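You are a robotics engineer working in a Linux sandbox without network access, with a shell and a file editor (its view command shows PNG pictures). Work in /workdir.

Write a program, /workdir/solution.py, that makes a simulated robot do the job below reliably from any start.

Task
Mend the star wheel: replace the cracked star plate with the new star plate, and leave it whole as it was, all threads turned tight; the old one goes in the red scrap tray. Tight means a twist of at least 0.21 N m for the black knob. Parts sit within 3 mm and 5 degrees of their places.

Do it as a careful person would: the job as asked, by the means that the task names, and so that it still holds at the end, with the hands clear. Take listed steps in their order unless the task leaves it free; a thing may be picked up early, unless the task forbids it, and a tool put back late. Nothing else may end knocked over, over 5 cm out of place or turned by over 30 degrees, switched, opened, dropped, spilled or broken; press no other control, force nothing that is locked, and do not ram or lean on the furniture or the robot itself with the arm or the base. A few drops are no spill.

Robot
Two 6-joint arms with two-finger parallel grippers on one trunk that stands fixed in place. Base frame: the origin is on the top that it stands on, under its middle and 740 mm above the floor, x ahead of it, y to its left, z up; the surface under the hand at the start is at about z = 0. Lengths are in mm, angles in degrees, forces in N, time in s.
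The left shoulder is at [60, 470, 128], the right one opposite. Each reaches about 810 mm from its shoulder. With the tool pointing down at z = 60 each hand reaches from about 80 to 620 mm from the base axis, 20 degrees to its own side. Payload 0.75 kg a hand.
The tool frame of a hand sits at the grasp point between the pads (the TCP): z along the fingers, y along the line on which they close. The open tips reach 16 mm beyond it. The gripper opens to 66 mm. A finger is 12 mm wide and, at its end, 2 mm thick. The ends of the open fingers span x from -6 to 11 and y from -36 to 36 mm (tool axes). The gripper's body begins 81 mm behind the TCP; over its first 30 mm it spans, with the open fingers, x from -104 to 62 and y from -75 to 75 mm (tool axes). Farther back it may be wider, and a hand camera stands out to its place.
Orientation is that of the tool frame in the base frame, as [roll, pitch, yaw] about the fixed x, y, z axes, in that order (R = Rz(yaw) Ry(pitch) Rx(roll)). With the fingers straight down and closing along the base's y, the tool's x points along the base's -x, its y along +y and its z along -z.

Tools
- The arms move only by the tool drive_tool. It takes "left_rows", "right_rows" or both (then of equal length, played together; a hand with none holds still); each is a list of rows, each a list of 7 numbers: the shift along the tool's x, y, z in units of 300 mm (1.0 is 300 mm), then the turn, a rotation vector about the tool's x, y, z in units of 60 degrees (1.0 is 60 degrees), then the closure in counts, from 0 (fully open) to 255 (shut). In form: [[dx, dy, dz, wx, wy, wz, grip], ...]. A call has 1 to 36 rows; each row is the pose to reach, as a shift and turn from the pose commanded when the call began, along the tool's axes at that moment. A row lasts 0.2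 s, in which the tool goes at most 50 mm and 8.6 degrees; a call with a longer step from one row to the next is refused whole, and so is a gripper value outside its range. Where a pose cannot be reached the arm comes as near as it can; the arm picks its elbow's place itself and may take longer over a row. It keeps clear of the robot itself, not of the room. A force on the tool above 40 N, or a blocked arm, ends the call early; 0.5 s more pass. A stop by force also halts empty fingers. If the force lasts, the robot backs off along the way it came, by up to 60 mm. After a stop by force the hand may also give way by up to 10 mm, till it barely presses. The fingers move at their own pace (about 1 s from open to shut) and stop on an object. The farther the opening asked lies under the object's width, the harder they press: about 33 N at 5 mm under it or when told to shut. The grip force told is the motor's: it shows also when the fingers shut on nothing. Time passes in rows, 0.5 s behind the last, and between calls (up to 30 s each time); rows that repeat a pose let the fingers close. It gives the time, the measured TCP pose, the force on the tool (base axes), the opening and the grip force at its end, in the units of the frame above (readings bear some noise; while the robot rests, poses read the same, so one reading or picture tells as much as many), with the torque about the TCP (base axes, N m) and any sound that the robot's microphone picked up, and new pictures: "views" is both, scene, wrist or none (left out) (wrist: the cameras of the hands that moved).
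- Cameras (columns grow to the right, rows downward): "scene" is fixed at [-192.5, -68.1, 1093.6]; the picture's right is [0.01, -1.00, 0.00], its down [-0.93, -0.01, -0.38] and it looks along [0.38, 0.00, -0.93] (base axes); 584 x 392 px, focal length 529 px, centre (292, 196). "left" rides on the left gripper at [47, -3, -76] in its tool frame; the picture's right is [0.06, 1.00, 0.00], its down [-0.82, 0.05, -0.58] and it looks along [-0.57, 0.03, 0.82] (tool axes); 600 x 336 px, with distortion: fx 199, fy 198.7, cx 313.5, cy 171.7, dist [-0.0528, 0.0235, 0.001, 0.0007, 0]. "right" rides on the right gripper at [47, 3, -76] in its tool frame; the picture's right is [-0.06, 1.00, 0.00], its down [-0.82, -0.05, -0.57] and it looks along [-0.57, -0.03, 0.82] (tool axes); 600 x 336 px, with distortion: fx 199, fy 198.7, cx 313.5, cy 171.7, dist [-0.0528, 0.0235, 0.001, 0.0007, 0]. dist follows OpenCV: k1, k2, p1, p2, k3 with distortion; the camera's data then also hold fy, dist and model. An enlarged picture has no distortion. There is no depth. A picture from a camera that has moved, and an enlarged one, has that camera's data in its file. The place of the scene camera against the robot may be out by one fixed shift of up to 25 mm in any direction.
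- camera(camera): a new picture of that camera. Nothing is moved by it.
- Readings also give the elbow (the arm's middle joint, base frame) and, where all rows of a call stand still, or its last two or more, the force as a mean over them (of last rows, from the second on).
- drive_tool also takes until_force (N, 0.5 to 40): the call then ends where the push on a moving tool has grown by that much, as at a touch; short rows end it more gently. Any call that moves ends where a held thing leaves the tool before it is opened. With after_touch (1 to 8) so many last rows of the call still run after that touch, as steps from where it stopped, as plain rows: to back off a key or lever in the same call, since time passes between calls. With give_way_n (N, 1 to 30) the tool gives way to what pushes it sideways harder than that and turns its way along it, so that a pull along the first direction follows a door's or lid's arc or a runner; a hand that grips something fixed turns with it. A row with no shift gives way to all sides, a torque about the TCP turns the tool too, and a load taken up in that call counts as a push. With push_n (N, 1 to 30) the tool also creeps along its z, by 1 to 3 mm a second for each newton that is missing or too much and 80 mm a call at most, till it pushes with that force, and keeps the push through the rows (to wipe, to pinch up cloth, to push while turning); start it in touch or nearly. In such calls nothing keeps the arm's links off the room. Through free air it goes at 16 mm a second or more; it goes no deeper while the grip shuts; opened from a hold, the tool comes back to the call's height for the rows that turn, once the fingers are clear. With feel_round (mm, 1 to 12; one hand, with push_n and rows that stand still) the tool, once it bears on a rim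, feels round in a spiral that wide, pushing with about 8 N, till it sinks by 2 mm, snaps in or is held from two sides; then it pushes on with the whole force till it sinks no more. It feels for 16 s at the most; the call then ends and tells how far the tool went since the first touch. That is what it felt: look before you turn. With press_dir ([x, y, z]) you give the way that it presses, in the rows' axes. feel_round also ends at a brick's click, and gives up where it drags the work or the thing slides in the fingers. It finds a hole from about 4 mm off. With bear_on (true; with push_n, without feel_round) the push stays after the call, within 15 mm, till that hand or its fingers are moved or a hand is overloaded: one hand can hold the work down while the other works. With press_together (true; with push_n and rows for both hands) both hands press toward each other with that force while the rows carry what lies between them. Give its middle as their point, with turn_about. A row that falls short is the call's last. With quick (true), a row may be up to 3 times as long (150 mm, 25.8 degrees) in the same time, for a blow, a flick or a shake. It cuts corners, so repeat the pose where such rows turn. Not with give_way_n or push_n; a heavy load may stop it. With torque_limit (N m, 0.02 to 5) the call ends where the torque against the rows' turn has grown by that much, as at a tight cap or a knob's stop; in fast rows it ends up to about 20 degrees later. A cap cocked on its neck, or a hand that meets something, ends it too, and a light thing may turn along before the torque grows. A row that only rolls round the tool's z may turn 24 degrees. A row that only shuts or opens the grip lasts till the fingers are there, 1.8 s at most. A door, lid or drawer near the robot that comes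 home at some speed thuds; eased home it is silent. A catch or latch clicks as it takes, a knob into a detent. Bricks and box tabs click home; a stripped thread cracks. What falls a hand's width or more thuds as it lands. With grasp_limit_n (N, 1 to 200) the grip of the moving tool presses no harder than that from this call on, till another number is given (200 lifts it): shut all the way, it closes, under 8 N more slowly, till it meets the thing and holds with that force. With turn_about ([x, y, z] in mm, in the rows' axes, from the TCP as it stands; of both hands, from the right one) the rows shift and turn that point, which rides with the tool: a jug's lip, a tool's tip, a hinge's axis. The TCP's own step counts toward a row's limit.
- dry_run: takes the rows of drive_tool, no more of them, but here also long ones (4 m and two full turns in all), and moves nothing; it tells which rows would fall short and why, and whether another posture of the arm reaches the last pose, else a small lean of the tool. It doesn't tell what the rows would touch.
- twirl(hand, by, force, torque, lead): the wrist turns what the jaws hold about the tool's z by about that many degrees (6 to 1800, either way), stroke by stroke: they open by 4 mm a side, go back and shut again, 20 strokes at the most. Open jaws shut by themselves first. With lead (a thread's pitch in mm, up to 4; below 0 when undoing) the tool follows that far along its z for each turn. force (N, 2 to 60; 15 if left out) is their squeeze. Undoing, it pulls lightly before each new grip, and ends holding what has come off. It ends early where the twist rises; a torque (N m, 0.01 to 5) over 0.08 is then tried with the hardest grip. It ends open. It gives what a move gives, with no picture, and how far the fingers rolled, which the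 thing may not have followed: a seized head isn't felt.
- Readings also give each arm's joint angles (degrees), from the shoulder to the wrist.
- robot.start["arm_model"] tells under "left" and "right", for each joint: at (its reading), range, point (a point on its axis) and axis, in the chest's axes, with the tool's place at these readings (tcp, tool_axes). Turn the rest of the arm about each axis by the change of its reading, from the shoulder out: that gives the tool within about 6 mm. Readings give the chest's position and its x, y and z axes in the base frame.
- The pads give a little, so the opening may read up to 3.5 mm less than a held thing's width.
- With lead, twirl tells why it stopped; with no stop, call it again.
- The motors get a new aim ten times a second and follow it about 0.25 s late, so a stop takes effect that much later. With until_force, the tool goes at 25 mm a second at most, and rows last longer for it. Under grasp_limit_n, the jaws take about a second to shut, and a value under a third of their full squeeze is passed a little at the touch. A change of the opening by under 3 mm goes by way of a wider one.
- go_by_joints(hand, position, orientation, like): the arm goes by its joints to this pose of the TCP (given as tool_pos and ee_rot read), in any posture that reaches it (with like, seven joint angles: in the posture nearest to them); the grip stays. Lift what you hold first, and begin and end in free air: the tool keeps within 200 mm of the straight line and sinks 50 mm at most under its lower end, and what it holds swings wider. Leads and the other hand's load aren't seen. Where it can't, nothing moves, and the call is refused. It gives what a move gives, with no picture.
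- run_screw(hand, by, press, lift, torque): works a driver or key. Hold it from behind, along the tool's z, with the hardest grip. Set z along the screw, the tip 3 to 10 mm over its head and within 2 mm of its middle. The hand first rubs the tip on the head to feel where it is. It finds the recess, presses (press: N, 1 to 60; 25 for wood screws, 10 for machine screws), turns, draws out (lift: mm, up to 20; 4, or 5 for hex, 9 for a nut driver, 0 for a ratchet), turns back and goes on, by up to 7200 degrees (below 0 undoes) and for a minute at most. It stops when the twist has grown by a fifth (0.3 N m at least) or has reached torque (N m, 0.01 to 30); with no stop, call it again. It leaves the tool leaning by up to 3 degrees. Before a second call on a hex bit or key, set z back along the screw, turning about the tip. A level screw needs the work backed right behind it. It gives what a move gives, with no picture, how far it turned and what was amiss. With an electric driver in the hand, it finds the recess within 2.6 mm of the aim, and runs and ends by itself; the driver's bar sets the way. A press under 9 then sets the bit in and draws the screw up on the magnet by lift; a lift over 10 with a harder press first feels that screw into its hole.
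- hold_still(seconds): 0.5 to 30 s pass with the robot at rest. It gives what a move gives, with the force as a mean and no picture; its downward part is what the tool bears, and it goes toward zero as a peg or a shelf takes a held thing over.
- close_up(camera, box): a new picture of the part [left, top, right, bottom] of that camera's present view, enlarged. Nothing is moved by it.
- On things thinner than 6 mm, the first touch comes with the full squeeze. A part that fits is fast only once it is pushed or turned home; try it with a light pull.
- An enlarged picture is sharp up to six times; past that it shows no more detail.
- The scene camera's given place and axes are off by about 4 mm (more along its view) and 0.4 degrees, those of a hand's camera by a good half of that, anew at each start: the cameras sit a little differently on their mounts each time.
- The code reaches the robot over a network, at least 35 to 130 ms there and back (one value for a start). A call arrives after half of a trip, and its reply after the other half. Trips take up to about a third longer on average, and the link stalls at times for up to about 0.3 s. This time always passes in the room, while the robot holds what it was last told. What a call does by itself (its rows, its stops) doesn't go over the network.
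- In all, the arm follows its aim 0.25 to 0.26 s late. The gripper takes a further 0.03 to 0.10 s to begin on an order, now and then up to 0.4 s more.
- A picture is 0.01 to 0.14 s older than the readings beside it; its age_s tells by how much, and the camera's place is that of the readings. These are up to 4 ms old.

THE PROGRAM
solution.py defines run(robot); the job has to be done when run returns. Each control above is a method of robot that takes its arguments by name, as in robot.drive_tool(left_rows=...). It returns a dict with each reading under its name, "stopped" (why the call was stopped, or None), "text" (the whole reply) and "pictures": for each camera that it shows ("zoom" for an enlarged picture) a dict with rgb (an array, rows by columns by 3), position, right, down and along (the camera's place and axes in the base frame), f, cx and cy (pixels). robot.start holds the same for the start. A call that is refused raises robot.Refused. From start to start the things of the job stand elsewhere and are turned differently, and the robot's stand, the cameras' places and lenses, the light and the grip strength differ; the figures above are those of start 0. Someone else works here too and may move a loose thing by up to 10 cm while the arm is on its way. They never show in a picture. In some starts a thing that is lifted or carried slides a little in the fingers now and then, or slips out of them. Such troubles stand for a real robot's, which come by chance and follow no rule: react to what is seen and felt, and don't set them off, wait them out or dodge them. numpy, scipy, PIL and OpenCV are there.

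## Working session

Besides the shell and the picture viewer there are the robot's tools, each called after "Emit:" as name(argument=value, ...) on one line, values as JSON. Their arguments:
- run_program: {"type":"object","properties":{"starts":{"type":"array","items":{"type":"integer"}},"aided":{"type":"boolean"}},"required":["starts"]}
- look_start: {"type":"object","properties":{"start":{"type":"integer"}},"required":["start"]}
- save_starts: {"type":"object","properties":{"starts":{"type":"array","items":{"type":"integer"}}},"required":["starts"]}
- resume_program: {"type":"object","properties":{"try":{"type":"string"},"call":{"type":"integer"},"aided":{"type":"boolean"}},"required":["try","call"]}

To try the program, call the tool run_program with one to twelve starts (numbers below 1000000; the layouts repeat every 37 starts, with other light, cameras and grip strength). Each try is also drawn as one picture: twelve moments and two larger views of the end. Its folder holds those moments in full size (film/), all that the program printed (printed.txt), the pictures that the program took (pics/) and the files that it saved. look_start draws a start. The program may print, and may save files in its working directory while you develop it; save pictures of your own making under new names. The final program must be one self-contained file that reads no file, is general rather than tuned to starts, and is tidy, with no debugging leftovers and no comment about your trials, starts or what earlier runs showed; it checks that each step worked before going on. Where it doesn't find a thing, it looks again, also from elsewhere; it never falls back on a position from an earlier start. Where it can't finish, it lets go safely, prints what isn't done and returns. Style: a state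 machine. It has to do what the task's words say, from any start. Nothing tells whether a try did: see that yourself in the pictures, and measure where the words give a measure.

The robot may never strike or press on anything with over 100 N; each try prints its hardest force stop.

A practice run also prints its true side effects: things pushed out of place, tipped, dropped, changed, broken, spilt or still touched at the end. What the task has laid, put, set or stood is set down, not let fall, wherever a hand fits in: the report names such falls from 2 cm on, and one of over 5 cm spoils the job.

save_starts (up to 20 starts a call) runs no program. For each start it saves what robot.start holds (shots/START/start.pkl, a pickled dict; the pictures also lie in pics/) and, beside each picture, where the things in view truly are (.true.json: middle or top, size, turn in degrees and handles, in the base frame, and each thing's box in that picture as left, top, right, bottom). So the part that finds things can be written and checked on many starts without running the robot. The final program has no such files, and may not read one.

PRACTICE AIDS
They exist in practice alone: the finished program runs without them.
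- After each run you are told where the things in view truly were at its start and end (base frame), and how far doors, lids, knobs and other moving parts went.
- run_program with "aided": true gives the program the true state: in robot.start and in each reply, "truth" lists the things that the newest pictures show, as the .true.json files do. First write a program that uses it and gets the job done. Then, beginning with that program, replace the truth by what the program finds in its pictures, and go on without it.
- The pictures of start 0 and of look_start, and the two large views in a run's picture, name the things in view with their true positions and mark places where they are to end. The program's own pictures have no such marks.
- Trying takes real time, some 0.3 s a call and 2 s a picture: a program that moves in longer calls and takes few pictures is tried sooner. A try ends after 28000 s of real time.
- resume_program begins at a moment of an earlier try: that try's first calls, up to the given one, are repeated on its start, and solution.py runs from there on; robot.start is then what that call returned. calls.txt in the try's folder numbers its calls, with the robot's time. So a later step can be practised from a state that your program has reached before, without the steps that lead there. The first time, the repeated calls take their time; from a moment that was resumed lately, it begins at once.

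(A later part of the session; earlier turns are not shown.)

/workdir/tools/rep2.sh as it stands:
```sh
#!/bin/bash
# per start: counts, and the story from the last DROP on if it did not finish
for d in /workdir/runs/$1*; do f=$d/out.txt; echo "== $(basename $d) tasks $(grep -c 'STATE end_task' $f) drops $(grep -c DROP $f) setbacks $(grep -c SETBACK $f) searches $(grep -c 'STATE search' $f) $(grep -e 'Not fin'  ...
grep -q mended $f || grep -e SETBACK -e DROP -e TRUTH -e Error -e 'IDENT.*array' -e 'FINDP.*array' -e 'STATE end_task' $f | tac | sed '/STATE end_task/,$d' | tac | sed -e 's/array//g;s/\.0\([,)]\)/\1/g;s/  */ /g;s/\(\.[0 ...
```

Emit:
run_program(starts=[113,115,119,123,127,132], aided=true)

```text
start 113: the program ran to its end; ended at 1464 s after 1020 calls; force stops 0; side effects: none; picture: runs/034_start113/film.png
truly, at the start (base frame, mm): new star plate middle [141.0, 220.0, 29.0], turned -88.0 degrees; blue star plate middle [175.0, 50.0, 97.0], turned -90.0 degrees; black knob middle [211.0, 50.0, 113.0], turned -90.0 degrees; black knob middle [157.0, 81.0, 113.0], turned -90.0 degrees; black knob middle [157.0, 19.0, 113.0], turned -90.0 degrees; cracked star plate middle [175.0, 50.0, 55.0], turned -90.0 degrees; red scrap tray top [205.0, -240.0, 4.0], turned 180.0 degrees; star wheel leaflet middle [454.0, -41.0, 133.0], turned -86.0 degrees; plate stand middle [141.0, 220.0, 12.0], turned -108.0 degrees; red scrap tray middle [205.0, -240.0, 14.0], turned -90.0 degrees; paper towel roll middle [535.0, 580.0, 115.0], turned -90.0 degrees
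truly, at the end (base frame, mm): new star plate middle [176.0, 50.0, 55.0], turned -89.0 degrees; blue star plate middle [175.0, 50.0, 97.0], turned -89.0 degrees; black knob middle [211.0, 50.0, 113.0], turned -2.0 degrees; black knob middle [157.0, 81.0, 113.0], turned -7.0 degrees; black knob middle [157.0, 19.0, 113.0], turned -9.0 degrees; cracked star plate middle [206.0, -238.0, 9.0], turned -90.0 degrees; red scrap tray top [205.0, -240.0, 4.0], turned 180.0 degrees; paper towel roll middle [535.0, 580.0, 115.0], turned -90.0 degrees; masking tape middle [535.0, -450.0, 13.0], turned -90.0 degrees; red scrap tray middle [205.0, -240.0, 14.0], turned -90.0 degrees; plate stand middle [141.0, 220.0, 12.0], turned -108.0 degrees

start 115: the program ran to its end; ended at 773 s after 475 calls; force stops 0; side effects: none; picture: runs/034_start115/film.png
truly, at the start (base frame, mm): new star plate middle [205.0, 241.0, 29.0], turned -47.0 degrees; blue star plate middle [175.0, 50.0, 97.0], turned -90.0 degrees; black knob middle [211.0, 50.0, 113.0], turned -90.0 degrees; black knob middle [157.0, 81.0, 113.0], turned -90.0 degrees; black knob middle [157.0, 19.0, 113.0], turned -90.0 degrees; cracked star plate middle [175.0, 50.0, 55.0], turned -90.0 degrees; red scrap tray top [205.0, -240.0, 4.0], turned 180.0 degrees; star wheel leaflet middle [481.0, -47.0, 133.0], turned -91.0 degrees; plate stand middle [205.0, 241.0, 12.0], turned -67.0 degrees; red scrap tray middle [205.0, -240.0, 14.0], turned -90.0 degrees
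truly, at the end (base frame, mm): new star plate middle [205.0, 241.0, 29.0], turned -47.0 degrees; blue star plate middle [175.0, 50.0, 97.0], turned -90.0 degrees; spacer middle [211.0, 50.0, 76.0], turned -90.0 degrees; spacer middle [157.0, 81.0, 76.0], turned -90.0 degrees; spacer middle [157.0, 19.0, 76.0], turned -90.0 degrees; black knob middle [211.0, 50.0, 113.0], turned -90.0 degrees; black knob middle [157.0, 81.0, 113.0], turned -90.0 degrees; black knob middle [20.0, 396.0, 11.0], turned -138.0 degrees; cracked star plate middle [175.0, 50.0, 55.0], turned -90.0 degrees; red scrap tray top [205.0, -240.0, 4.0], turned 180.0 degrees; paper towel roll middle [535.0, 580.0, 115.0], turned -90.0 degrees; plate stand middle [205.0, 241.0, 12.0], turned -67.0 degrees; masking tape middle [535.0, -450.0, 13.0], turned -90.0 degrees; red scrap tray middle [205.0, -240.0, 14.0], turned -90.0 degrees

start 119: the program ran to its end; ended at 1921 s after 1665 calls; force stops 0; side effects: none; picture: runs/034_start119/film.png
truly, at the start (base frame, mm): new star plate middle [224.0, 303.0, 29.0], turned -49.0 degrees; blue star plate middle [175.0, 50.0, 97.0], turned -90.0 degrees; black knob middle [211.0, 50.0, 113.0], turned -90.0 degrees; black knob middle [157.0, 81.0, 113.0], turned -90.0 degrees; black knob middle [157.0, 19.0, 113.0], turned -90.0 degrees; cracked star plate middle [175.0, 50.0, 55.0], turned -90.0 degrees; red scrap tray top [205.0, -240.0, 4.0], turned -180.0 degrees; plate stand middle [224.0, 303.0, 12.0], turned -69.0 degrees; star wheel leaflet middle [468.0, 102.0, 133.0], turned -87.0 degrees; masking tape middle [535.0, -450.0, 13.0], turned -90.0 degrees; red scrap tray middle [205.0, -240.0, 14.0], turned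 -90.0 degrees; paper towel roll middle [535.0, 580.0, 115.0], turned -90.0 degrees
truly, at the end (base frame, mm): new star plate middle [220.0, 291.0, 29.0], turned -31.0 degrees; blue star plate middle [268.0, 480.0, 5.0], turned -90.0 degrees; spacer middle [211.0, 50.0, 76.0], turned -90.0 degrees; spacer middle [436.0, 425.0, 9.0], turned 91.0 degrees; spacer middle [386.0, 505.0, 16.0], turned -15.0 degrees; black knob middle [388.0, 451.0, 11.0], turned -127.0 degrees; black knob middle [350.0, 566.0, 11.0], turned -118.0 degrees; cracked star plate middle [175.0, 50.0, 55.0], turned -90.0 degrees; red scrap tray top [205.0, -240.0, 4.0], turned -180.0 degrees; paper towel roll middle [535.0, 580.0, 115.0], turned -90.0 degrees; plate stand middle [224.0, 303.0, 12.0], turned -69.0 degrees; star wheel leaflet middle [469.0, 101.0, 133.0], turned -87.0 degrees; red scrap tray middle [205.0, -240.0, 14.0], turned -90.0 degrees; masking tape middle [535.0, -450.0, 13.0], turned -90.0 degrees
EXC

start 123: the program ran to its end; ended at 1028 s after 749 calls; force stops 0; side effects: none; picture: runs/034_start123/film.png
truly, at the start (base frame, mm): new star plate middle [231.0, 347.0, 29.0], turned -42.0 degrees; blue star plate middle [175.0, 50.0, 97.0], turned -90.0 degrees; black knob middle [211.0, 50.0, 113.0], turned -90.0 degrees; black knob middle [157.0, 81.0, 113.0], turned -90.0 degrees; black knob middle [157.0, 19.0, 113.0], turned -90.0 degrees; cracked star plate middle [175.0, 50.0, 55.0], turned -90.0 degrees; red scrap tray top [205.0, -240.0, 4.0], turned -180.0 degrees; star wheel leaflet middle [485.0, 162.0, 133.0], turned -84.0 degrees; plate stand middle [231.0, 347.0, 12.0], turned -62.0 degrees; masking tape middle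 [535.0, -450.0, 13.0], turned -90.0 degrees; red scrap tray middle [205.0, -240.0, 14.0], turned -90.0 degrees
truly, at the end (base frame, mm): new star plate middle [231.0, 347.0, 29.0], turned -42.0 degrees; blue star plate middle [277.0, 552.0, 5.0], turned -45.0 degrees; spacer middle [212.0, 50.0, 76.0], turned -88.0 degrees; spacer middle [158.0, 81.0, 76.0], turned -145.0 degrees; spacer middle [176.0, 73.0, 71.0], turned -6.0 degrees; black knob middle [385.0, 487.0, 11.0], turned -136.0 degrees; black knob middle [303.0, 227.0, 11.0], turned 61.0 degrees; black knob middle [336.0, 426.0, 11.0], turned -134.0 degrees; cracked star plate middle [175.0, 50.0, 55.0], turned -90.0 degrees; red scrap tray top [205.0, -240.0, 4.0], turned -180.0 degrees; plate stand middle [231.0, 347.0, 12.0], turned -62.0 degrees; paper towel roll middle [535.0, 580.0, 115.0], turned -90.0 degrees; red scrap tray middle [205.0, -240.0, 14.0], turned -90.0 degrees; masking tape middle [535.0, -450.0, 13.0], turned -90.0 degrees; star wheel leaflet middle [485.0, 162.0, 133.0], turned -84.0 degrees

start 127: the program ran to its end; ended at 1521 s after 1057 calls; force stops 0; side effects: none; picture: runs/034_start127/film.png
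truly, at the start (base frame, mm): new star plate middle [199.0, 287.0, 29.0], turned -46.0 degrees; blue star plate middle [175.0, 50.0, 97.0], turned -90.0 degrees; spacer middle [211.0, 50.0, 76.0], turned -90.0 degrees; spacer middle [157.0, 19.0, 76.0], turned -90.0 degrees; black knob middle [211.0, 50.0, 113.0], turned -90.0 degrees; black knob middle [157.0, 81.0, 113.0], turned -90.0 degrees; black knob middle [157.0, 19.0, 113.0], turned -90.0 degrees; cracked star plate middle [175.0, 50.0, 55.0], turned -90.0 degrees; plate stand middle [199.0, 287.0, 12.0], turned -66.0 degrees; star wheel leaflet middle [489.0, 93.0, 133.0], turned -85.0 degrees; masking tape middle [535.0, -450.0, 13.0], turned -90.0 degrees; red scrap tray middle [205.0, -240.0, 14.0], turned -90.0 degrees; paper towel roll middle [535.0, 580.0, 115.0], turned -90.0 degrees
truly, at the end (base frame, mm): new star plate middle [175.0, 51.0, 55.0], turned 30.0 degrees; blue star plate middle [175.0, 50.0, 97.0], turned -90.0 degrees; spacer middle [211.0, 50.0, 76.0], turned -82.0 degrees; spacer middle [157.0, 19.0, 76.0], turned -90.0 degrees; black knob middle [211.0, 50.0, 113.0], turned 48.0 degrees; black knob middle [157.0, 81.0, 113.0], turned 2.0 degrees; black knob middle [157.0, 19.0, 113.0], turned 6.0 degrees; cracked star plate middle [206.0, -238.0, 9.0], turned -91.0 degrees; red scrap tray top [205.0, -240.0, 4.0], turned -180.0 degrees; paper towel roll middle [535.0, 580.0, 115.0], turned -90.0 degrees; plate stand middle [199.0, 287.0, 12.0], turned -66.0 degrees; red scrap tray middle [205.0, -240.0, 14.0], turned -90.0 degrees; masking tape middle [535.0, -450.0, 13.0], turned -90.0 degrees

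start 132: the program ran to its end; ended at 1679 s after 1178 calls; force stops 0; side effects: none; picture: runs/034_start132/film.png
truly, at the start (base frame, mm): new star plate middle [60.0, 258.0, 29.0], turned -108.0 degrees; blue star plate middle [125.0, 100.0, 97.0], turned -90.0 degrees; black knob middle [161.0, 100.0, 113.0], turned -90.0 degrees; black knob middle [107.0, 131.0, 113.0], turned -90.0 degrees; black knob middle [107.0, 69.0, 113.0], turned -90.0 degrees; cracked star plate middle [125.0, 100.0, 55.0], turned -90.0 degrees; red scrap tray top [155.0, -190.0, 4.0], turned -180.0 degrees; masking tape middle [485.0, -400.0, 13.0], turned -90.0 degrees; paper towel roll middle [485.0, 630.0, 115.0], turned -90.0 degrees; plate stand middle [60.0, 258.0, 12.0], turned -128.0 degrees; parts bin middle [445.0, -770.0, 63.0], turned -90.0 degrees; red scrap tray middle [155.0, -190.0, 14.0], turned -90.0 degrees
truly, at the end (base frame, mm): new star plate middle [126.0, 99.0, 55.0], turned 30.0 degrees; blue star plate middle [124.0, 100.0, 97.0], turned -90.0 degrees; black knob middle [161.0, 100.0, 113.0], turned -17.0 degrees; black knob middle [107.0, 131.0, 113.0], turned -7.0 degrees; black knob middle [107.0, 69.0, 113.0], turned 61.0 degrees; cracked star plate middle [154.0, -187.0, 9.0], turned -74.0 degrees; red scrap tray top [155.0, -190.0, 4.0], turned 180.0 degrees; paper towel roll middle [485.0, 630.0, 115.0], turned -90.0 degrees; masking tape middle [485.0, -400.0, 13.0], turned -90.0 degrees; plate stand middle [60.0, 258.0, 12.0], turned -128.0 degrees; red scrap tray middle [155.0, -190.0, 14.0], turned -90.0 degrees; parts bin middle [445.0, -770.0, 63.0], turned -90.0 degrees
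```

```bash
cd /workdir && tools/rep2.sh 034 14 150; grep SETBACK runs/034*/out.txt | grep -v 'held thing left' | sed 's/stopped in row [0-9]* (left hand): the force on the tool//;s/runs.034_//' | cut -c1-150
```

```text
== 034_start113 tasks 17 drops 3 setbacks 3 searches 4 The star wheel is mended, and the cracked plate is in the sc
== 034_start115 tasks 0 drops 1 setbacks 1 searches 2 Not finished: the knob is nowhere to be seen. Left to do: kn
 DROP knob to the table row 15 of 31
SETBACK 121 the held thing left the tool ['lay', 'set_down', 'travel']
 TRUTH knob {(20, 396, 11): 180} last [274.7 483.7 151.7]
 IDENT 102 [170. 62. 102.] (([152.1, 74.2 , 115.2]), 55) 1.1
 IDENT 103 [200. 240. 34.] (([201.6, 246.3, 28.0]), 64) 1.0
 TRUTH knob {(20, 396, 11): 180} last [201.6 246.3 28.0]
 IDENT 139 [170. 62. 102.] (([155.2, 73.1, 113.5]), 57) 1.1
 IDENT 303 [120. 10. 9.] (([114.7, 0.8, 15.3]), 0) 1.0
 IDENT 305 [120. 10. 0.] (([115.2 , 0.9, 12.1]), 0) 1.0
== 034_start119 tasks 5 drops 2 setbacks 5 searches 9 
 DROP spacer to the table row 6 of 27
SETBACK 381 the held thing left the tool ['lay', 'set_down', 'travel']
 TRUTH spacer {(293, 240, 18): 43, (386, 505, 16): 0} last [208.0 311.2 159.5]
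 IDENT 217 [402. 486. 0.] (([399.2, 505.4, 3.8]), 1) 1.0
 IDENT 256 [410. 494. 0.] (([397.1, 502.8, 3.1]), 1) 0.8
 IDENT 330 [286. 222. 0.] (([298.0, 232.1, 18.1]), 90) 0.7
 TRUTH spacer {(293, 240, 18): 43, (386, 505, 16): 0} last [298.0 232.1 18.1]
 IDENT 467 [384. 490. 0.] (([399.6, 502.2, 13.2]), 1) 0.6
 IDENT 472 [226. 36. 60.] (([216.2, 52.4 , 69.5]), 1) 0.6
 IDENT 521 [286. 224. 0.] (([298.4, 231.9, 19.0]), 90) 0.6
 TRUTH spacer {(293, 240, 18): 43, (386, 505, 16): 0} last [298.4 231.9 19.0]
 IDENT 559 [390. 490. 0.] (([399.1, 501.4, 16.1]), 0) 0.5
 IDENT 716 [286. 222. 0.] (([297.9, 231.8, 18.9]), 90) 0.5
 TRUTH spacer {(293, 240, 18): 43, (386, 505, 16): 0} last [297.9 231.8 18.9]
== 034_start123 tasks 4 drops 4 setbacks 5 searches 5 Not finished: the spacer is nowhere to be seen. Left to do: 
 DROP spacer to the table row 2 of 36
SETBACK 415 the held thing left the tool ['lay', 'set_down', 'travel']
 TRUTH spacer {(176, 73, 71): 95} last [179.4 144.4 163.2]
 IDENT 127 [182. 66. 60.] (([178.3, 72.3, 69.9]), 86) 0.6
SETBACK 453 stopped in row 2 (left hand): the arm was blocked (hand on something outsid ['pick', 'settle', 'play']
 TRUTH spacer {(176, 73, 71): 95} last [177.5 72.3 69.6]
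 IDENT 143 [216. 66. 60.] (([213.9, 50.0, 73.5 ]), 0) 0.5
 IDENT 187 [216. 68. 60.] (([214.6, 49.6, 73.3]), 0) 0.7
== 034_start127 tasks 17 drops 3 setbacks 3 searches 4 The star wheel is mended, and the cracked plate is in the sc
== 034_start132 tasks 17 drops 6 setbacks 7 searches 6 The star wheel is mended, and the cracked plate is in the sc
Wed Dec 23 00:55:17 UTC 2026
start119/out.txt:SETBACK 1350  changed by as much as  ['pick', 'travel', 'move']
start119/out.txt:SETBACK 1650  changed by as much as  ['pick', 'travel', 'move']
start119/out.txt:SETBACK 1662  changed by as much as  ['pick', 'travel', 'move']
start123/out.txt:SETBACK 453 stopped in row 2 (left hand): the arm was blocked (hand on something outsid ['pick', 'settle', 'play']
start132/out.txt:SETBACK 559  changed by as much as w ['mount', 'touch_down', 'move']
```

```bash
cd /workdir && show(){ grep -v IDENT runs/034_start$1/out.txt | grep -B$3 -A$4 "SETBACK $2 " | grep -v '!!' | cut -c1-130; echo; }; show 119 1350 3 7; show 119 1650 3 14;  show 123 453 12 0; show 132 559 6 0; grep -e 'STATE lay' -e TRUTH runs/034_start119/out.txt | cut -c1-140
```

```text
STATE pick 1349 spacer to the table  (array([298.49, 232.67,  17.28]), 90, 'hold', 54)
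      . 1350 1573.2 l [283.55 182.28  88.  ] tw -61 ln 34.8 w 41.8 F [1.8, -3.3, 3.8] -0.09
SETBACK 1350 stopped in row 30 (left hand): the force on the tool changed by as much as  ['pick', 'travel', 'move']
STATE recover 1350 spacer to the table  
      . 1351 1574.1 l [283.46 182.3   87.98] tw -61 ln 34.8 w 41.8 F [1.0, -1.6, 2.7] -0.13
      . 1352 1575.1 l [283.36 182.3   87.88] tw -61 ln 34.8 w 41.8 F [1.1, -2.7, 2.6] -0.13
      . 1353 1576.8 l [268.52 151.48 134.32] tw -56 ln 35.0 w 41.8 F [-2.1, 5.5, -1.4] -0.04
STATE search 1353 spacer to the table  
   TRUTH spacer {(293.0, 240.0, 18.0): 43, (386.0, 505.0, 16.0): 0} last [298.49 232.67  17.28]
      . 1356 1578.2 l [268.18 150.46 134.55] tw -56 ln 34.8 w 65.9 F [-0.4, 3.3, 0.5] 0.0

STATE pick 1649 spacer to the table  (array([446.71, 424.01,   9.62]), 90, 'hold', 54)
      . 1650 1897.8 l [501.31 422.6   81.58] tw 6 ln 33.3 w 41.6 F [2.3, 0.2, 3.4] 0.07
SETBACK 1650 stopped in row 13 (left hand): the force on the tool changed by as much as  ['pick', 'travel', 'move']
STATE recover 1650 spacer to the table  
      . 1651 1898.7 l [501.72 422.56  80.49] tw 7 ln 33.0 w 41.6 F [1.8, 0.1, 4.0] 0.07
      . 1652 1899.7 l [501.72 422.56  80.39] tw 7 ln 33.0 w 41.6 F [-0.9, -0.6, 3.0] 0.09
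STATE search 1652 spacer to the table  
   TRUTH spacer {(436.0, 425.0, 9.0): 90, (386.0, 505.0, 16.0): 0} last [446.71 424.01   9.62]
      . 1655 1901.0 l [501.67 422.67  79.26] tw 6 ln 32.6 w 65.5 F [2.0, -0.9, 2.5] 0.08
      . 1656 1904.2 l [420.57 429.73 305.  ] tw -1 ln 1.3 w 65.5 F [0.5, -0.1, -2.1] 0.03
STATE begin_task 1658 spacer to the table  
STATE check_spot 1658 spacer to the table  
      . 1659 1909.3 l [423.79 427.6  227.35] tw 0 ln 1.2 w 65.5 F [0.7, 1.3, 1.6] 0.0
STATE take 1660 spacer to the table  
      . 1661 1910.6 l [424.06 426.89 226.56] tw 0 ln 1.1 w 41.5 F [-0.8, -0.4, 0.8] 0.02
STATE pick 1661 spacer to the table  (array([447.29, 420.83,   9.51]), 90, 'hold', 54)
      . 1662 1918.8 l [502.03 416.77  93.32] tw 6 ln 32.0 w 41.5 F [-1.7, 0.0, 5.4] 0.12

      . 443 675.0 l [167.5   46.82 105.1 ] tw -36 ln 30.4 w 41.9 F [0.7, -4.2, -2.5] -0.04
    seek 130 sight_part spacer_shape 0.97 [ 0.35 -0.49  0.69 -0.32  0.13  0.1 ] -> [183.43  87.16  68.12] 84.5
      . 445 677.0 l [162.76  57.82  82.86] tw -36 ln 29.6 w 42.6 F [-2.3, -8.1, 1.8] 0.06
      . 446 678.0 l [164.2   60.04  82.05] tw -37 ln 30.1 w 42.9 F [-7.5, 1.1, 3.0] 0.1
      . 447 679.0 l [165.2   60.28  79.7 ] tw -37 ln 30.6 w 43.7 F [-12.6, 9.5, 3.2] 0.17
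      . 448 679.9 l [165.5   59.88  79.21] tw -37 ln 30.5 w 43.8 F [-13.2, -4.5, 3.3] 0.31
      . 449 680.9 l [165.73  59.85  79.33] tw -37 ln 29.9 w 44.6 F [-14.8, -3.3, 3.3] 0.3
      . 450 681.9 l [165.92  59.96  79.12] tw -37 ln 30.1 w 44.8 F [-19.7, 13.1, 3.3] 0.38
      . 451 683.4 l [166.3   59.89  78.8 ] tw -37 ln 30.6 w 45.6 F [-21.6, 13.3, 4.1] 0.43
      . 452 684.4 l [166.53  60.15  79.25] tw -37 ln 30.1 w 45.6 F [-22.2, -3.0, 4.5] 0.5
      . 453 685.6 l [164.31  60.76  79.01] tw -37 ln 30.6 w 42.2 F [-0.7, -0.2, 0.6] 0.04
SETBACK 453 stopped in row 2 (left hand): the arm was blocked (hand on something outsid ['pick', 'settle', 'play']

      . 555 823.7 l [ 97.   155.44 133.58] tw 23 ln 1.0 w 37.7 F [-0.5, -2.1, -5.3] 0.03
      . 556 824.7 l [ 96.52 155.87 133.94] tw 23 ln 0.9 w 37.7 F [0.8, 1.1, -4.4] -0.02
      . 557 826.3 l [ 95.93 155.44 122.37] tw 23 ln 0.9 w 37.7 F [0.3, -0.3, 2.6] -0.01
    seek 165 sight_load shape 0.97 [-0.   -0.01  0.2   0.09  0.12  0.  ] -> [-60.39  -0.09  18.31] 0.8
      . 559 828.0 l [ 96.09 156.31 115.6 ] tw 23 ln 0.9 w 37.6 F [-0.2, 4.1, -1.4] 0.05
SETBACK 559 stopped in row 5 (left hand): the force on the tool changed by as much as w ['mount', 'touch_down', 'move']

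STATE lay 122 knob to the table [366. 566.   0.] 
STATE lay 196 knob to the table [398. 450.   0.] 
   TRUTH knob {(384.0, 449.0, 11.0): 0, (350.0, 566.0, 11.0): 0} last [395.39 449.02  94.47]
STATE lay 221 knob to the table [398. 450.   0.] 
STATE lay 295 knob to the table [222. 584.   0.] 
STATE lay 324 blue plate to the table [282. 480.   0.] 
STATE lay 352 spacer to the table [400. 504.   0.] 
STATE lay 379 spacer to the table [346. 378.   0.] 
   TRUTH spacer {(293.0, 240.0, 18.0): 43, (386.0, 505.0, 16.0): 0} last [208.09 311.28 159.58]
   TRUTH spacer {(293.0, 240.0, 18.0): 43, (386.0, 505.0, 16.0): 0} last [298.05 232.16  18.17]
   TRUTH spacer {(293.0, 240.0, 18.0): 43, (386.0, 505.0, 16.0): 0} last [298.44 231.97  19.04]
   TRUTH spacer {(293.0, 240.0, 18.0): 43, (386.0, 505.0, 16.0): 0} last [297.91 231.82  18.93]
   TRUTH spacer {(293.0, 240.0, 18.0): 43, (386.0, 505.0, 16.0): 0} last [298.49 232.67  17.28]
   TRUTH spacer {(293.0, 240.0, 18.0): 44, (386.0, 505.0, 16.0): 0} last [303.06 237.39   9.86]
STATE lay 1635 spacer to the table [446. 426.   0.] 
   TRUTH spacer {(436.0, 425.0, 9.0): 90, (386.0, 505.0, 16.0): 0} last [446.71 424.01   9.62]
   TRUTH spacer {(436.0, 425.0, 9.0): 90, (386.0, 505.0, 16.0): 0} last [447.29 420.83   9.51]
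```

```bash
cd /workdir && cat mk.sh && ./mk.sh && wc solution.py && python3 -c "import ast;ast.parse(open('solution.py').read())" && ls
```

```text
#!/bin/bash
# ./mk.sh [extra debug files]  -> solution.py
cd /workdir; cat src/[0-9]_*.py "$@" > solution.py; cat src/[0-9]_*.py > tools/lib.py; python3 -m py_compile solution.py; date
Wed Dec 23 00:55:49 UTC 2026
 1779  9938 81241 solution.py
__pycache__
dev
mk.sh
pics
runs
shots
solution.py
src
src_017
src_028
src_029
src_031
src_033
start0
tools
```

```bash
cd /workdir && wc src/*.py && cat src/1_geom.py && cat src/8_job.py | head -420
```

```text
  100   383  2816 src/1_geom.py
  159   994  7748 src/2_view.py
  168  1061  7260 src/3_shapes.py
  154   890  6989 src/4_table.py
  302  1634 14183 src/5_arm.py
  124   830  5975 src/6_parts.py
  149  1211  9184 src/7_scene.py
  623  2935 27086 src/8_job.py
 1779  9938 81241 total
"""Mend the star wheel: take it apart, scrap the cracked plate, and build it up again on the new one.

The class Job at the end is the state machine. Each of its states is a method that returns the next:

    prepare -> find_wheel -> survey -> (begin_task -> ... -> end_task, once for each move of a part) -> finish

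    taking a part:   begin_task -> check_spot -> take -> (size_up ->) pick, or approach_knob -> unscrew -> lift
    to the table:    lift -> lay -> end_task
    to the tray:     lift -> scrap -> check_tray -> end_task
    to the wheel:    lift -> mount -> check_seat, or screw -> end_task
    after a setback: recover -> lift, unload or search -> begin_task, or at last give_up
"""

import contextlib
import copy
import functools
from dataclasses import dataclass
from typing import Callable

import cv2
import numpy as np
from scipy import ndimage, optimize
from scipy.spatial.transform import Rotation

# ---------------------------------------------------------------------------
# Poses: 4 x 4 matrices, mm and degrees
# ---------------------------------------------------------------------------


def pose(position=(0, 0, 0), turn=(0, 0, 0)):
    """The pose with this position and this rotation vector."""
    T = np.eye(4)
    T[:3, :3] = Rotation.from_rotvec(turn, degrees=True).as_matrix()
    T[:3, 3] = position
    return T


def upright(xy, z, yaw=0.0):
    return pose((xy[0], xy[1], z), (0, 0, yaw))


def hand_down(xy, z, yaw):
    """A tool pose with the fingers down and the camera looking toward yaw."""
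    return upright(xy, z, yaw) @ pose(turn=(0, 180, 0))


def inverse(T):
    return np.linalg.inv(T)


def apply(T, points):
    return np.asarray(points, float) @ T[:3, :3].T + T[:3, 3]


def nudged(T, step):
    """T shifted by step[:3] and turned about its own origin by step[3:], in base axes."""
    moved = pose(T[:3, 3] + step[:3], step[3:])
    moved[:3, :3] = moved[:3, :3] @ T[:3, :3]
    return moved


def gap(start, end):
    """The step with which nudged() leads from start to end."""
    turn = Rotation.from_matrix(end[:3, :3] @ start[:3, :3].T).as_rotvec(degrees=True)
    return np.r_[end[:3, 3] - start[:3, 3], turn]


def raised(T, by):
    return pose((0, 0, by)) @ T


def at_height(T, z):
    return raised(T, z - T[2, 3])


def turned(T, yaw):
    return T @ pose(turn=(0, 0, yaw))


def wrap(angle, period=360.0):
    return (angle + period / 2) % period - period / 2


def heading(vector):
    return float(np.degrees(np.arctan2(vector[1], vector[0])))


def toward(yaw):
    return np.array([np.cos(np.radians(yaw)), np.sin(np.radians(yaw))])


def lean(T):
    """The angle between a pose's z axis and the vertical."""
    return float(np.degrees(np.arccos(min(1.0, abs(T[2, 2])))))


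def norm(vector):
    return float(np.linalg.norm(vector))


# ---------------------------------------------------------------------------
# The state machine
# ---------------------------------------------------------------------------

SWING = 158.0  # a stroke rolls the hand from this twist on one side to the same on the other
STROKE_TRAVEL = 1.25 * 2 * SWING / 360
TIGHT = 0.42  # N m as read: the 0.21 asked for, with a margin for the wrist's friction
AIMS = [(0, 0)] + [radius * toward(angle) for radius in (0.7, 1.5) for angle in (270, 90, 0, 180)]  # about a seat
SLIPS = ([pose(turn=(0, tip, 0)) for tip in sorted(range(-49, 50, 7), key=abs)]
         + [pose((0, 0, z)) for z in (5, 10, 15, 20)])  # how a part may have shifted between the fingers
PATIENCE = 24  # fresh starts and setbacks allowed for one task


@dataclass
class Task:
    part: Part
    arm: Arm
    goal: str
    hold: np.ndarray | None = None
    stopover: np.ndarray | None = None  # the point on which the part is laid on its way, to be taken anew
    troubles: int = 0
    aims: int = 0  # how often the part has been offered to the studs

    def __str__(self):
        return f"{self.part.name} to the {self.goal}"


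class Job:
    def __init__(self, robot):
        self.arms = [Arm(robot, "right"), Arm(robot, "left")]
        self.wheel = self.scene = None
        self.tasks = []
        self.false_starts = 0
        self.trouble = "too many attempts"

    def run(self):
        state = self.prepare
        while state:
            try:
                state = state()
            except Setback as setback:
                self.trouble = str(setback)
                state = self.recover

    @property
    def task(self):
        return self.tasks[0]

    @property
    def part(self):
        return self.task.part

    @property
    def spot(self):
        """The point on which the part would be laid next."""
        return self.part.spot if self.task.stopover is None else self.task.stopover

    # -- states: getting to know the place

    def prepare(self):
        for arm in sorted(self.arms, key=lambda arm: abs(arm.tool[1, 3])):
            arm.park()
        for arm in self.arms:
            for yaw in (0, 40, -40):
                arm.move(hand_down(arm.shoulder + (220, 0), 130, yaw))
                if arm.calibrate():
                    break
        return self.find_wheel

    def find_wheel(self):
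        """Find the wheel's place, and with it what is amiss in each joint's reading."""
        sightings = []
        for arm in self.arms:
            sightings += self.sight_blue_plate(arm)
            arm.park()

        def misses(unknown):
            top, offsets = upright(unknown[:2], UPPER_SEAT, unknown[2]), unknown[3:].reshape(2, 6)
            terms = [(offsets / (1.5, 1, 1, 3, 3, 3)).ravel()]
            for arm, joints, in_hand in sightings:
                plate = arm.chain.forward(joints + offsets[self.arms.index(arm)])[0] @ in_hand
                plate = turned(plate, 60 * round((unknown[2] - heading(plate[:3, 0])) / 60))
                terms.append(gap(top, plate) / (0.7, 0.7, 0.7, 0.3, 0.3, 0.3))
            return np.concatenate(terms)

        arm, joints, in_hand = sightings[0]
        first = arm.chain.forward(joints)[0] @ in_hand
        start = np.r_[first[:2, 3], wrap(heading(first[:3, 0]), 120), np.zeros(12)]
        best = optimize.least_squares(misses, start, loss="soft_l1").x
        self.wheel = upright(best[:2], 0, best[2])
        for arm, offsets in zip(self.arms, best[3:].reshape(2, 6)):
            arm.offsets = offsets
        return self.survey

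    def survey(self):
        """Find the tray, the new plate and room to lay parts down, and draw up the tasks."""
        views, centre = [], self.wheel[:2, 3]
        for shift in (0, 40):
            for arm in self.arms:
                for lookout in self.lookouts(arm):
                    arm.travel(pose((shift, 0, 0)) @ lookout)
                    views.append(arm.look())
                arm.park()
            tray, red = match_tray(views)
            plates = [match_plate(view, upright(view.camera[:2, 3], STAND_TOP), 280) for view in views]
            new, score = best_of((T, score * (norm(T[:2, 3] - centre) > 130)) for T, score in plates)
            if red > 0.7 and score > 0.4:
                break
        else:
            raise Setback("the new plate or the tray is not to be seen")
        scene = self.scene = Scene(self.arms, self.wheel, tray, new, views)
        fitter, scrapper = self.nearest_arm(new[:2, 3]), self.nearest_arm(tray[:2, 3])
        for arm in self.arms:
            arm.table = scene.table
        for part in sorted(scene.upper, key=lambda part: -part.kind.radius):
            part.spot = scene.free_spot(part, [fitter])
        self.tasks = [Task(part, fitter, "table") for part in reversed(scene.upper)]
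        self.tasks += [Task(scene.cracked, scrapper, "tray")]
        self.tasks += [Task(part, fitter, "wheel") for part in [scene.new] + scene.upper]
        return self.begin_task

    # -- states: taking a part

    def begin_task(self):
        task, part = self.task, self.part
        task.troubles += 1
        if task.troubles > PATIENCE:
            return self.give_up
        arm = self.arm_for(part.middle)
        direct = arm is task.arm and (part.standing or part.kind is PLATE)
        task.stopover = None if direct else self.scene.free_spot(part, [task.arm, arm], stopover=True)
        part.pose, task.hold = self.scene.choose_hold(arm, part, self.spot)
        part.failed += (part.pose @ task.hold,)
        return self.take if direct and task.goal != "table" else self.check_spot

    def check_spot(self):
        """Make sure that nothing has come to lie where the part is to be laid."""
        arm, task, part, table = self.arm, self.task, self.part, self.scene.table
        for _ in range(4):
            arm.travel(arm.vantage(self.spot, 220, 20))
            plain, shown = plain_cells(arm.look())
            taken = shown & ~plain & (distance_from(self.spot) < part.kind.radius + 12)
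            taken &= distance_from(part.middle) > part.kind.radius + 20
            if taken.sum() < 25:
                break
            table.bare &= room_in(~taken) > 15
            if task.stopover is None:
                part.spot = self.scene.free_spot(part, [arm])
            else:
                task.stopover = self.scene.free_spot(part, [task.arm, arm], stopover=True)
        return self.take

    def take(self):
        arm, task, part = self.arm, self.task, self.part
        arm.jaws(part.kind.opening)
        if part.kind is PLATE and task.goal == "wheel" and arm is task.arm and part.pose[2, 3] < STAND_TOP + 8:
            return self.size_up
        return self.approach_knob if part.kind is KNOB and part.on_studs else self.pick

    def size_up(self):
        """Sight the wheel from where the hand will mount the plate, since the plate will hide it then."""
        arm, part, hold = self.arm, self.part, self.task.hold
        arm.travel(part.pose @ hold @ pose((0, 0, -56)))
        if not self.sight_part(part.pose, 12):
            return self.search
        self.scene.keep_spot(part)
        hold = pose(turn=(0, 0, -60 * holes_are_odd(arm.look(), part.pose))) @ PLATE.hold
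        seat, _ = self.scene.handiest(arm, part, part.seat, hold, PLATE.fits_every)
        arm.travel(at_height(seat @ hold, STUD_TOP + 40))
        self.sight_wheel()
        return self.pick

    def approach_knob(self):
        self.arm.travel(raised(self.on_knob(0), 42))
        self.measure_knob()
        screwing = self.task.goal == "wheel" and self.part.pose[2, 3] < THREAD_START - 1
        self.arm.travel(raised(self.on_knob(SWING if screwing else -SWING), 26))
        return self.screw if screwing else self.unscrew

    def unscrew(self):
        arm, knob = self.arm, self.part
        for stroke in range(12):
            self.clasp_knob(-SWING)
            if stroke or knob.pose[2, 3] < THREAD_START - 0.6:
                guard = {"torque_limit": 0.3} if knob.pose[2, 3] > KNOB_SEAT + 3 else {}
                arm.roll(arm.twist(arm.tool) - SWING, sink=-STROKE_TRAVEL, **guard)
            knob.pose = raised(knob.pose, min(STROKE_TRAVEL, THREAD_START - knob.pose[2, 3]))
            if knob.pose[2, 3] > THREAD_START - 0.6 and arm.comes_free():
                return self.lift
            self.swing_back(-SWING)
        raise Setback("the knob does not come off")

    def pick(self):
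        arm, part, kind, hold = self.arm, self.part, self.part.kind, self.task.hold

        def short_by(distance):
            return part.pose @ hold @ pose((0, 0, -distance))

        if hold is not kind.hold:
            clear = kind.height
        elif kind is SPACER and part.on_studs:
            clear = STUD_TOP + 26 - short_by(0)[2, 3]
        else:
            clear = kind.height + 26 - hold[2, 3]
        guard = {} if hold is kind.hold else {"until_force": 18}
        arm.travel(short_by(clear + 39), **guard)
        if not self.sight_part(part.pose, 12):
            return self.search
        arm.move(short_by(clear), **guard)
        arm.settle(short_by(clear), 1.5, 3)
        if not self.sight_part(part.pose, 4):
            return self.search
        odd = kind is PLATE and holes_are_odd(arm.look(), part.pose)
        tips_near_table = hold is not kind.hold or (kind is PLATE and part.pose[2, 3] < 12)
        target = raised(short_by(0), 1.0 if tips_near_table else 0.0)
        arm.move(raised(target, 1), stride=5, until_force=18)
        arm.settle(target, 0.6, 1.0 if kind is PLATE or tips_near_table else 1.8)
        part.pose = turned(part.pose, 60 * odd)
        self.shut()
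        part.proven += (arm.tool,)
        return self.lift

    def lift(self):
        arm, part = self.arm, self.part
        clear = raised(arm.tool, STUD_TOP + 12 - part.pose[2, 3]) if part.on_studs else arm.tool @ pose((0, 0, -25))
        z = clear[2, 3] + part.kind.radius * norm(part.pose[:2, 2])
        arm.move(at_height(clear, min(z, arm.TRAVEL + 40)), stride=5, until_force=28)
        self.sight_load()
        if arm is self.task.arm and self.task.goal == "tray":
            return self.scrap
        return self.mount if arm is self.task.arm and self.task.goal == "wheel" and self.well_held() else self.lay

    # -- states: putting it in its place

    def lay(self):
        task, part = self.task, self.part
        self.set_down(self.spot)
        if not self.sight_part(part.pose, 8):
            return self.search
        return self.end_task if task.goal == "table" and task.stopover is None and part.standing else self.begin_task

    def scrap(self):
        self.sight_tray()
        self.set_down(self.spot)
        return self.check_tray

    def check_tray(self):
        self.sight_tray()
        self.arm.travel(self.arm.vantage(self.part.middle, 170))
        if not self.sight_part(self.part.pose, 12):
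            return self.search
        return self.end_task if self.scene.scrapped() else self.begin_task

    def mount(self):
        arm, part, kind = self.arm, self.part, self.part.kind
        if kind is KNOB:
            seat = upright(part.seat[:2, 3], KNOB_SEAT)
            seat = turned(seat, SWING - arm.twist(seat @ inverse(part.grip)))
        else:
            seat, _ = self.scene.handiest(arm, part, part.seat, inverse(part.grip), kind.fits_every)

        def hand(z, shift=(0, 0)):
            return pose((*shift, 0)) @ at_height(seat, z) @ inverse(part.grip)

        arm.travel(hand(STUD_TOP + 16))
        for _ in range(5):
            arm.settle(hand(STUD_TOP + 14), 1.5, 3)
            self.sight_load()
            if not self.well_held():
                return self.lay
            if kind is not PLATE:
                self.sight_wheel()
            shift = AIMS[self.task.aims % len(AIMS)]
            self.task.aims += 1
            arm.move(hand(STUD_TOP + 5, shift))
            arm.settle(hand(STUD_TOP + 5, shift), 0.35, point=part.grip[:3, 3])
            if self.start_thread(hand(THREAD_START, shift)) if kind is KNOB else self.enter(hand(STUD_TOP - 6, shift)):
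                break
            arm.move(hand(STUD_TOP + 14), stride=5)
        else:
            raise Setback(f"the {part.name} does not go onto the studs")
        if kind is KNOB:
            part.pose = at_height(part.seat, THREAD_START - STROKE_TRAVEL)
            self.swing_back(SWING)
            return self.screw
        arm.touch_down(hand(seat[2, 3]))
        part.pose = seat
        self.let_go(STUD_TOP + 40 - arm.tool[2, 3])
        return self.check_seat

    def check_seat(self):
        part = self.part
        if not self.sight_part(part.seat, 4):
            return self.search
        off = gap(part.seat, part.pose)
        if max(norm(off[:2]), off[2], norm(off[3:])) > 2.5:
            raise Setback(f"the {part.name} is not seated")
        return self.end_task

    def screw(self):
        arm, knob = self.arm, self.part
        for _ in range(14):
            self.clasp_knob(SWING)
            left = knob.pose[2, 3] - KNOB_SEAT
            step, limit = (22, 0.25) if left > STROKE_TRAVEL + 0.4 else (9, 0.16)
            tight = arm.roll(arm.twist(arm.tool) + SWING, step, torque_limit=limit) and self.tighten()
            knob.pose = raised(knob.pose, -np.clip(left, 0, STROKE_TRAVEL))
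            if tight:
                self.let_go(28)
                self.measure_knob()
                if knob.pose[2, 3] < KNOB_SEAT + 1.2:
                    return self.end_task
                break
            self.swing_back(SWING)
        self.trouble = "the knob does not go home"
        self.task.troubles += PATIENCE // 4
        self.swing_back(-SWING)
        return self.unscrew if self.task.troubles <= PATIENCE else self.give_up

    def end_task(self):
        done = self.tasks.pop(0)
        if self.tasks:
            return self.begin_task
        if done.goal == "tray":
            return self.finish
        self.tasks = [Task(self.scene.cracked, self.nearest_arm(self.scene.tray[:2, 3]), "tray")]
        self.arm_for(self.scene.tray[:2, 3])
        return self.check_tray

    def finish(self):
        with contextlib.suppress(Setback):  # the hand is clear of the work already
            self.arm.park()
        print("The star wheel is mended, and the cracked plate is in the scrap tray.")

    # -- states: when something has gone wrong

    def recover(self):
        if self.scene is None:
            self.false_starts += 1
            return self.prepare if self.false_starts < 3 else self.give_up
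        if self.task.troubles > PATIENCE:
            return self.give_up
        self.task.troubles += 1
        arm, part = self.arm, self.part
        arm.relax()
        if part.grip is not None:
            part.pose = arm.tool @ part.grip
            if arm.holding and arm.comes_free():
                return self.lift if self.task.troubles % 4 else self.unload
        with contextlib.suppress(Setback):
            self.let_go(np.clip(150 - arm.tool[2, 3], 5, 60))
        return self.search

    def unload(self):
        """Set the part down by feel, to take it anew."""
        self.put_aside()
        return self.search

    def search(self):
        """Look for the part farther and farther from where it last was."""
        part, tried = self.part, []
        for twist, strict in ((0, True), (70, False)):
            unseen = (self.scene.table.elbow_room > -20) & (PLAN[..., 0] > 30)
            for _ in range(20):
                xy, _ = peak(-distance_from(part.middle) - 1e4 * ~unseen)
                arm = self.arm_for(xy)
                arm.jaws(66)
                arm.travel(arm.vantage(np.maximum(xy, (150, -np.inf)), 305, 20, twist))
                view = arm.look(np.r_[xy, 20], 330)
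                if self.spot_plate(view, xy) if part.kind is PLATE else self.spot_small_part(view, tried, strict):
                    return self.begin_task
                unseen &= distance_from(xy) > 80
                if part.kind is not PLATE:
                    view.hide(apply(self.wheel, circle(70, KNOB_SEAT)[0]))
                    unseen &= room_in(plan(view, 0)[1]) < 25
        self.trouble = f"the {part.name} is nowhere to be seen"
        return self.give_up

    def give_up(self):
        with contextlib.suppress(Setback):
            if self.arm.holding and self.arm.comes_free():
                self.put_aside()
        for arm in self.arms:
            with contextlib.suppress(Setback):
                arm.relax()
                arm.jaws(max(arm.width + 12, 36))
                arm.park()
        print(f"Not finished: {self.trouble}. Left to do: {', '.join(map(str, self.tasks)) or 'all of it'}.")

    # -- looking

    @staticmethod
    def lookouts(arm):
        """Poses from which the hand's camera covers its half of the table."""
        side = np.sign(arm.shoulder[1])
        places = (290, 540, 40), (290, 460, 0), (260, 270, 0), (160, 250, 0), (60, 240, 0), (170, 170, -90)
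        return [hand_down((x, side * y), 250, side * yaw) for x, y, yaw in places]

    def sight_blue_plate(self, arm):
        """The blue plate's pose in the tool's frame, from several of the arm's postures."""
        for lookout in reversed(self.lookouts(arm)):
            arm.travel(lookout)
            image, seen = plan(arm.look(), KNOB_SEAT)
            blue = is_blue(image) & seen & (PLAN[..., 0] < 380)
            xy, share = peak(ndimage.gaussian_filter(blue.astype(float), 40 / CELL))
            if share < 0.25:
                continue
            sightings = []
            for twist, z in ((0, 200), (50, 170), (-50, 170)):
                arm.travel(arm.vantage(xy, z, 45, twist))
                view = arm.look()
                plate, share = fit_blue_plate(view, xy, UPPER_SEAT)
                if share > 0.6 and lean(plate) < 12:
                    xy = plate[:2, 3]
                    sightings.append((arm, arm.joints, inverse(arm.tool) @ knobs_aligned(view, plate)))
            if len(sightings) > 1:
                return sightings
        raise Setback("the star wheel is not to be seen")
```

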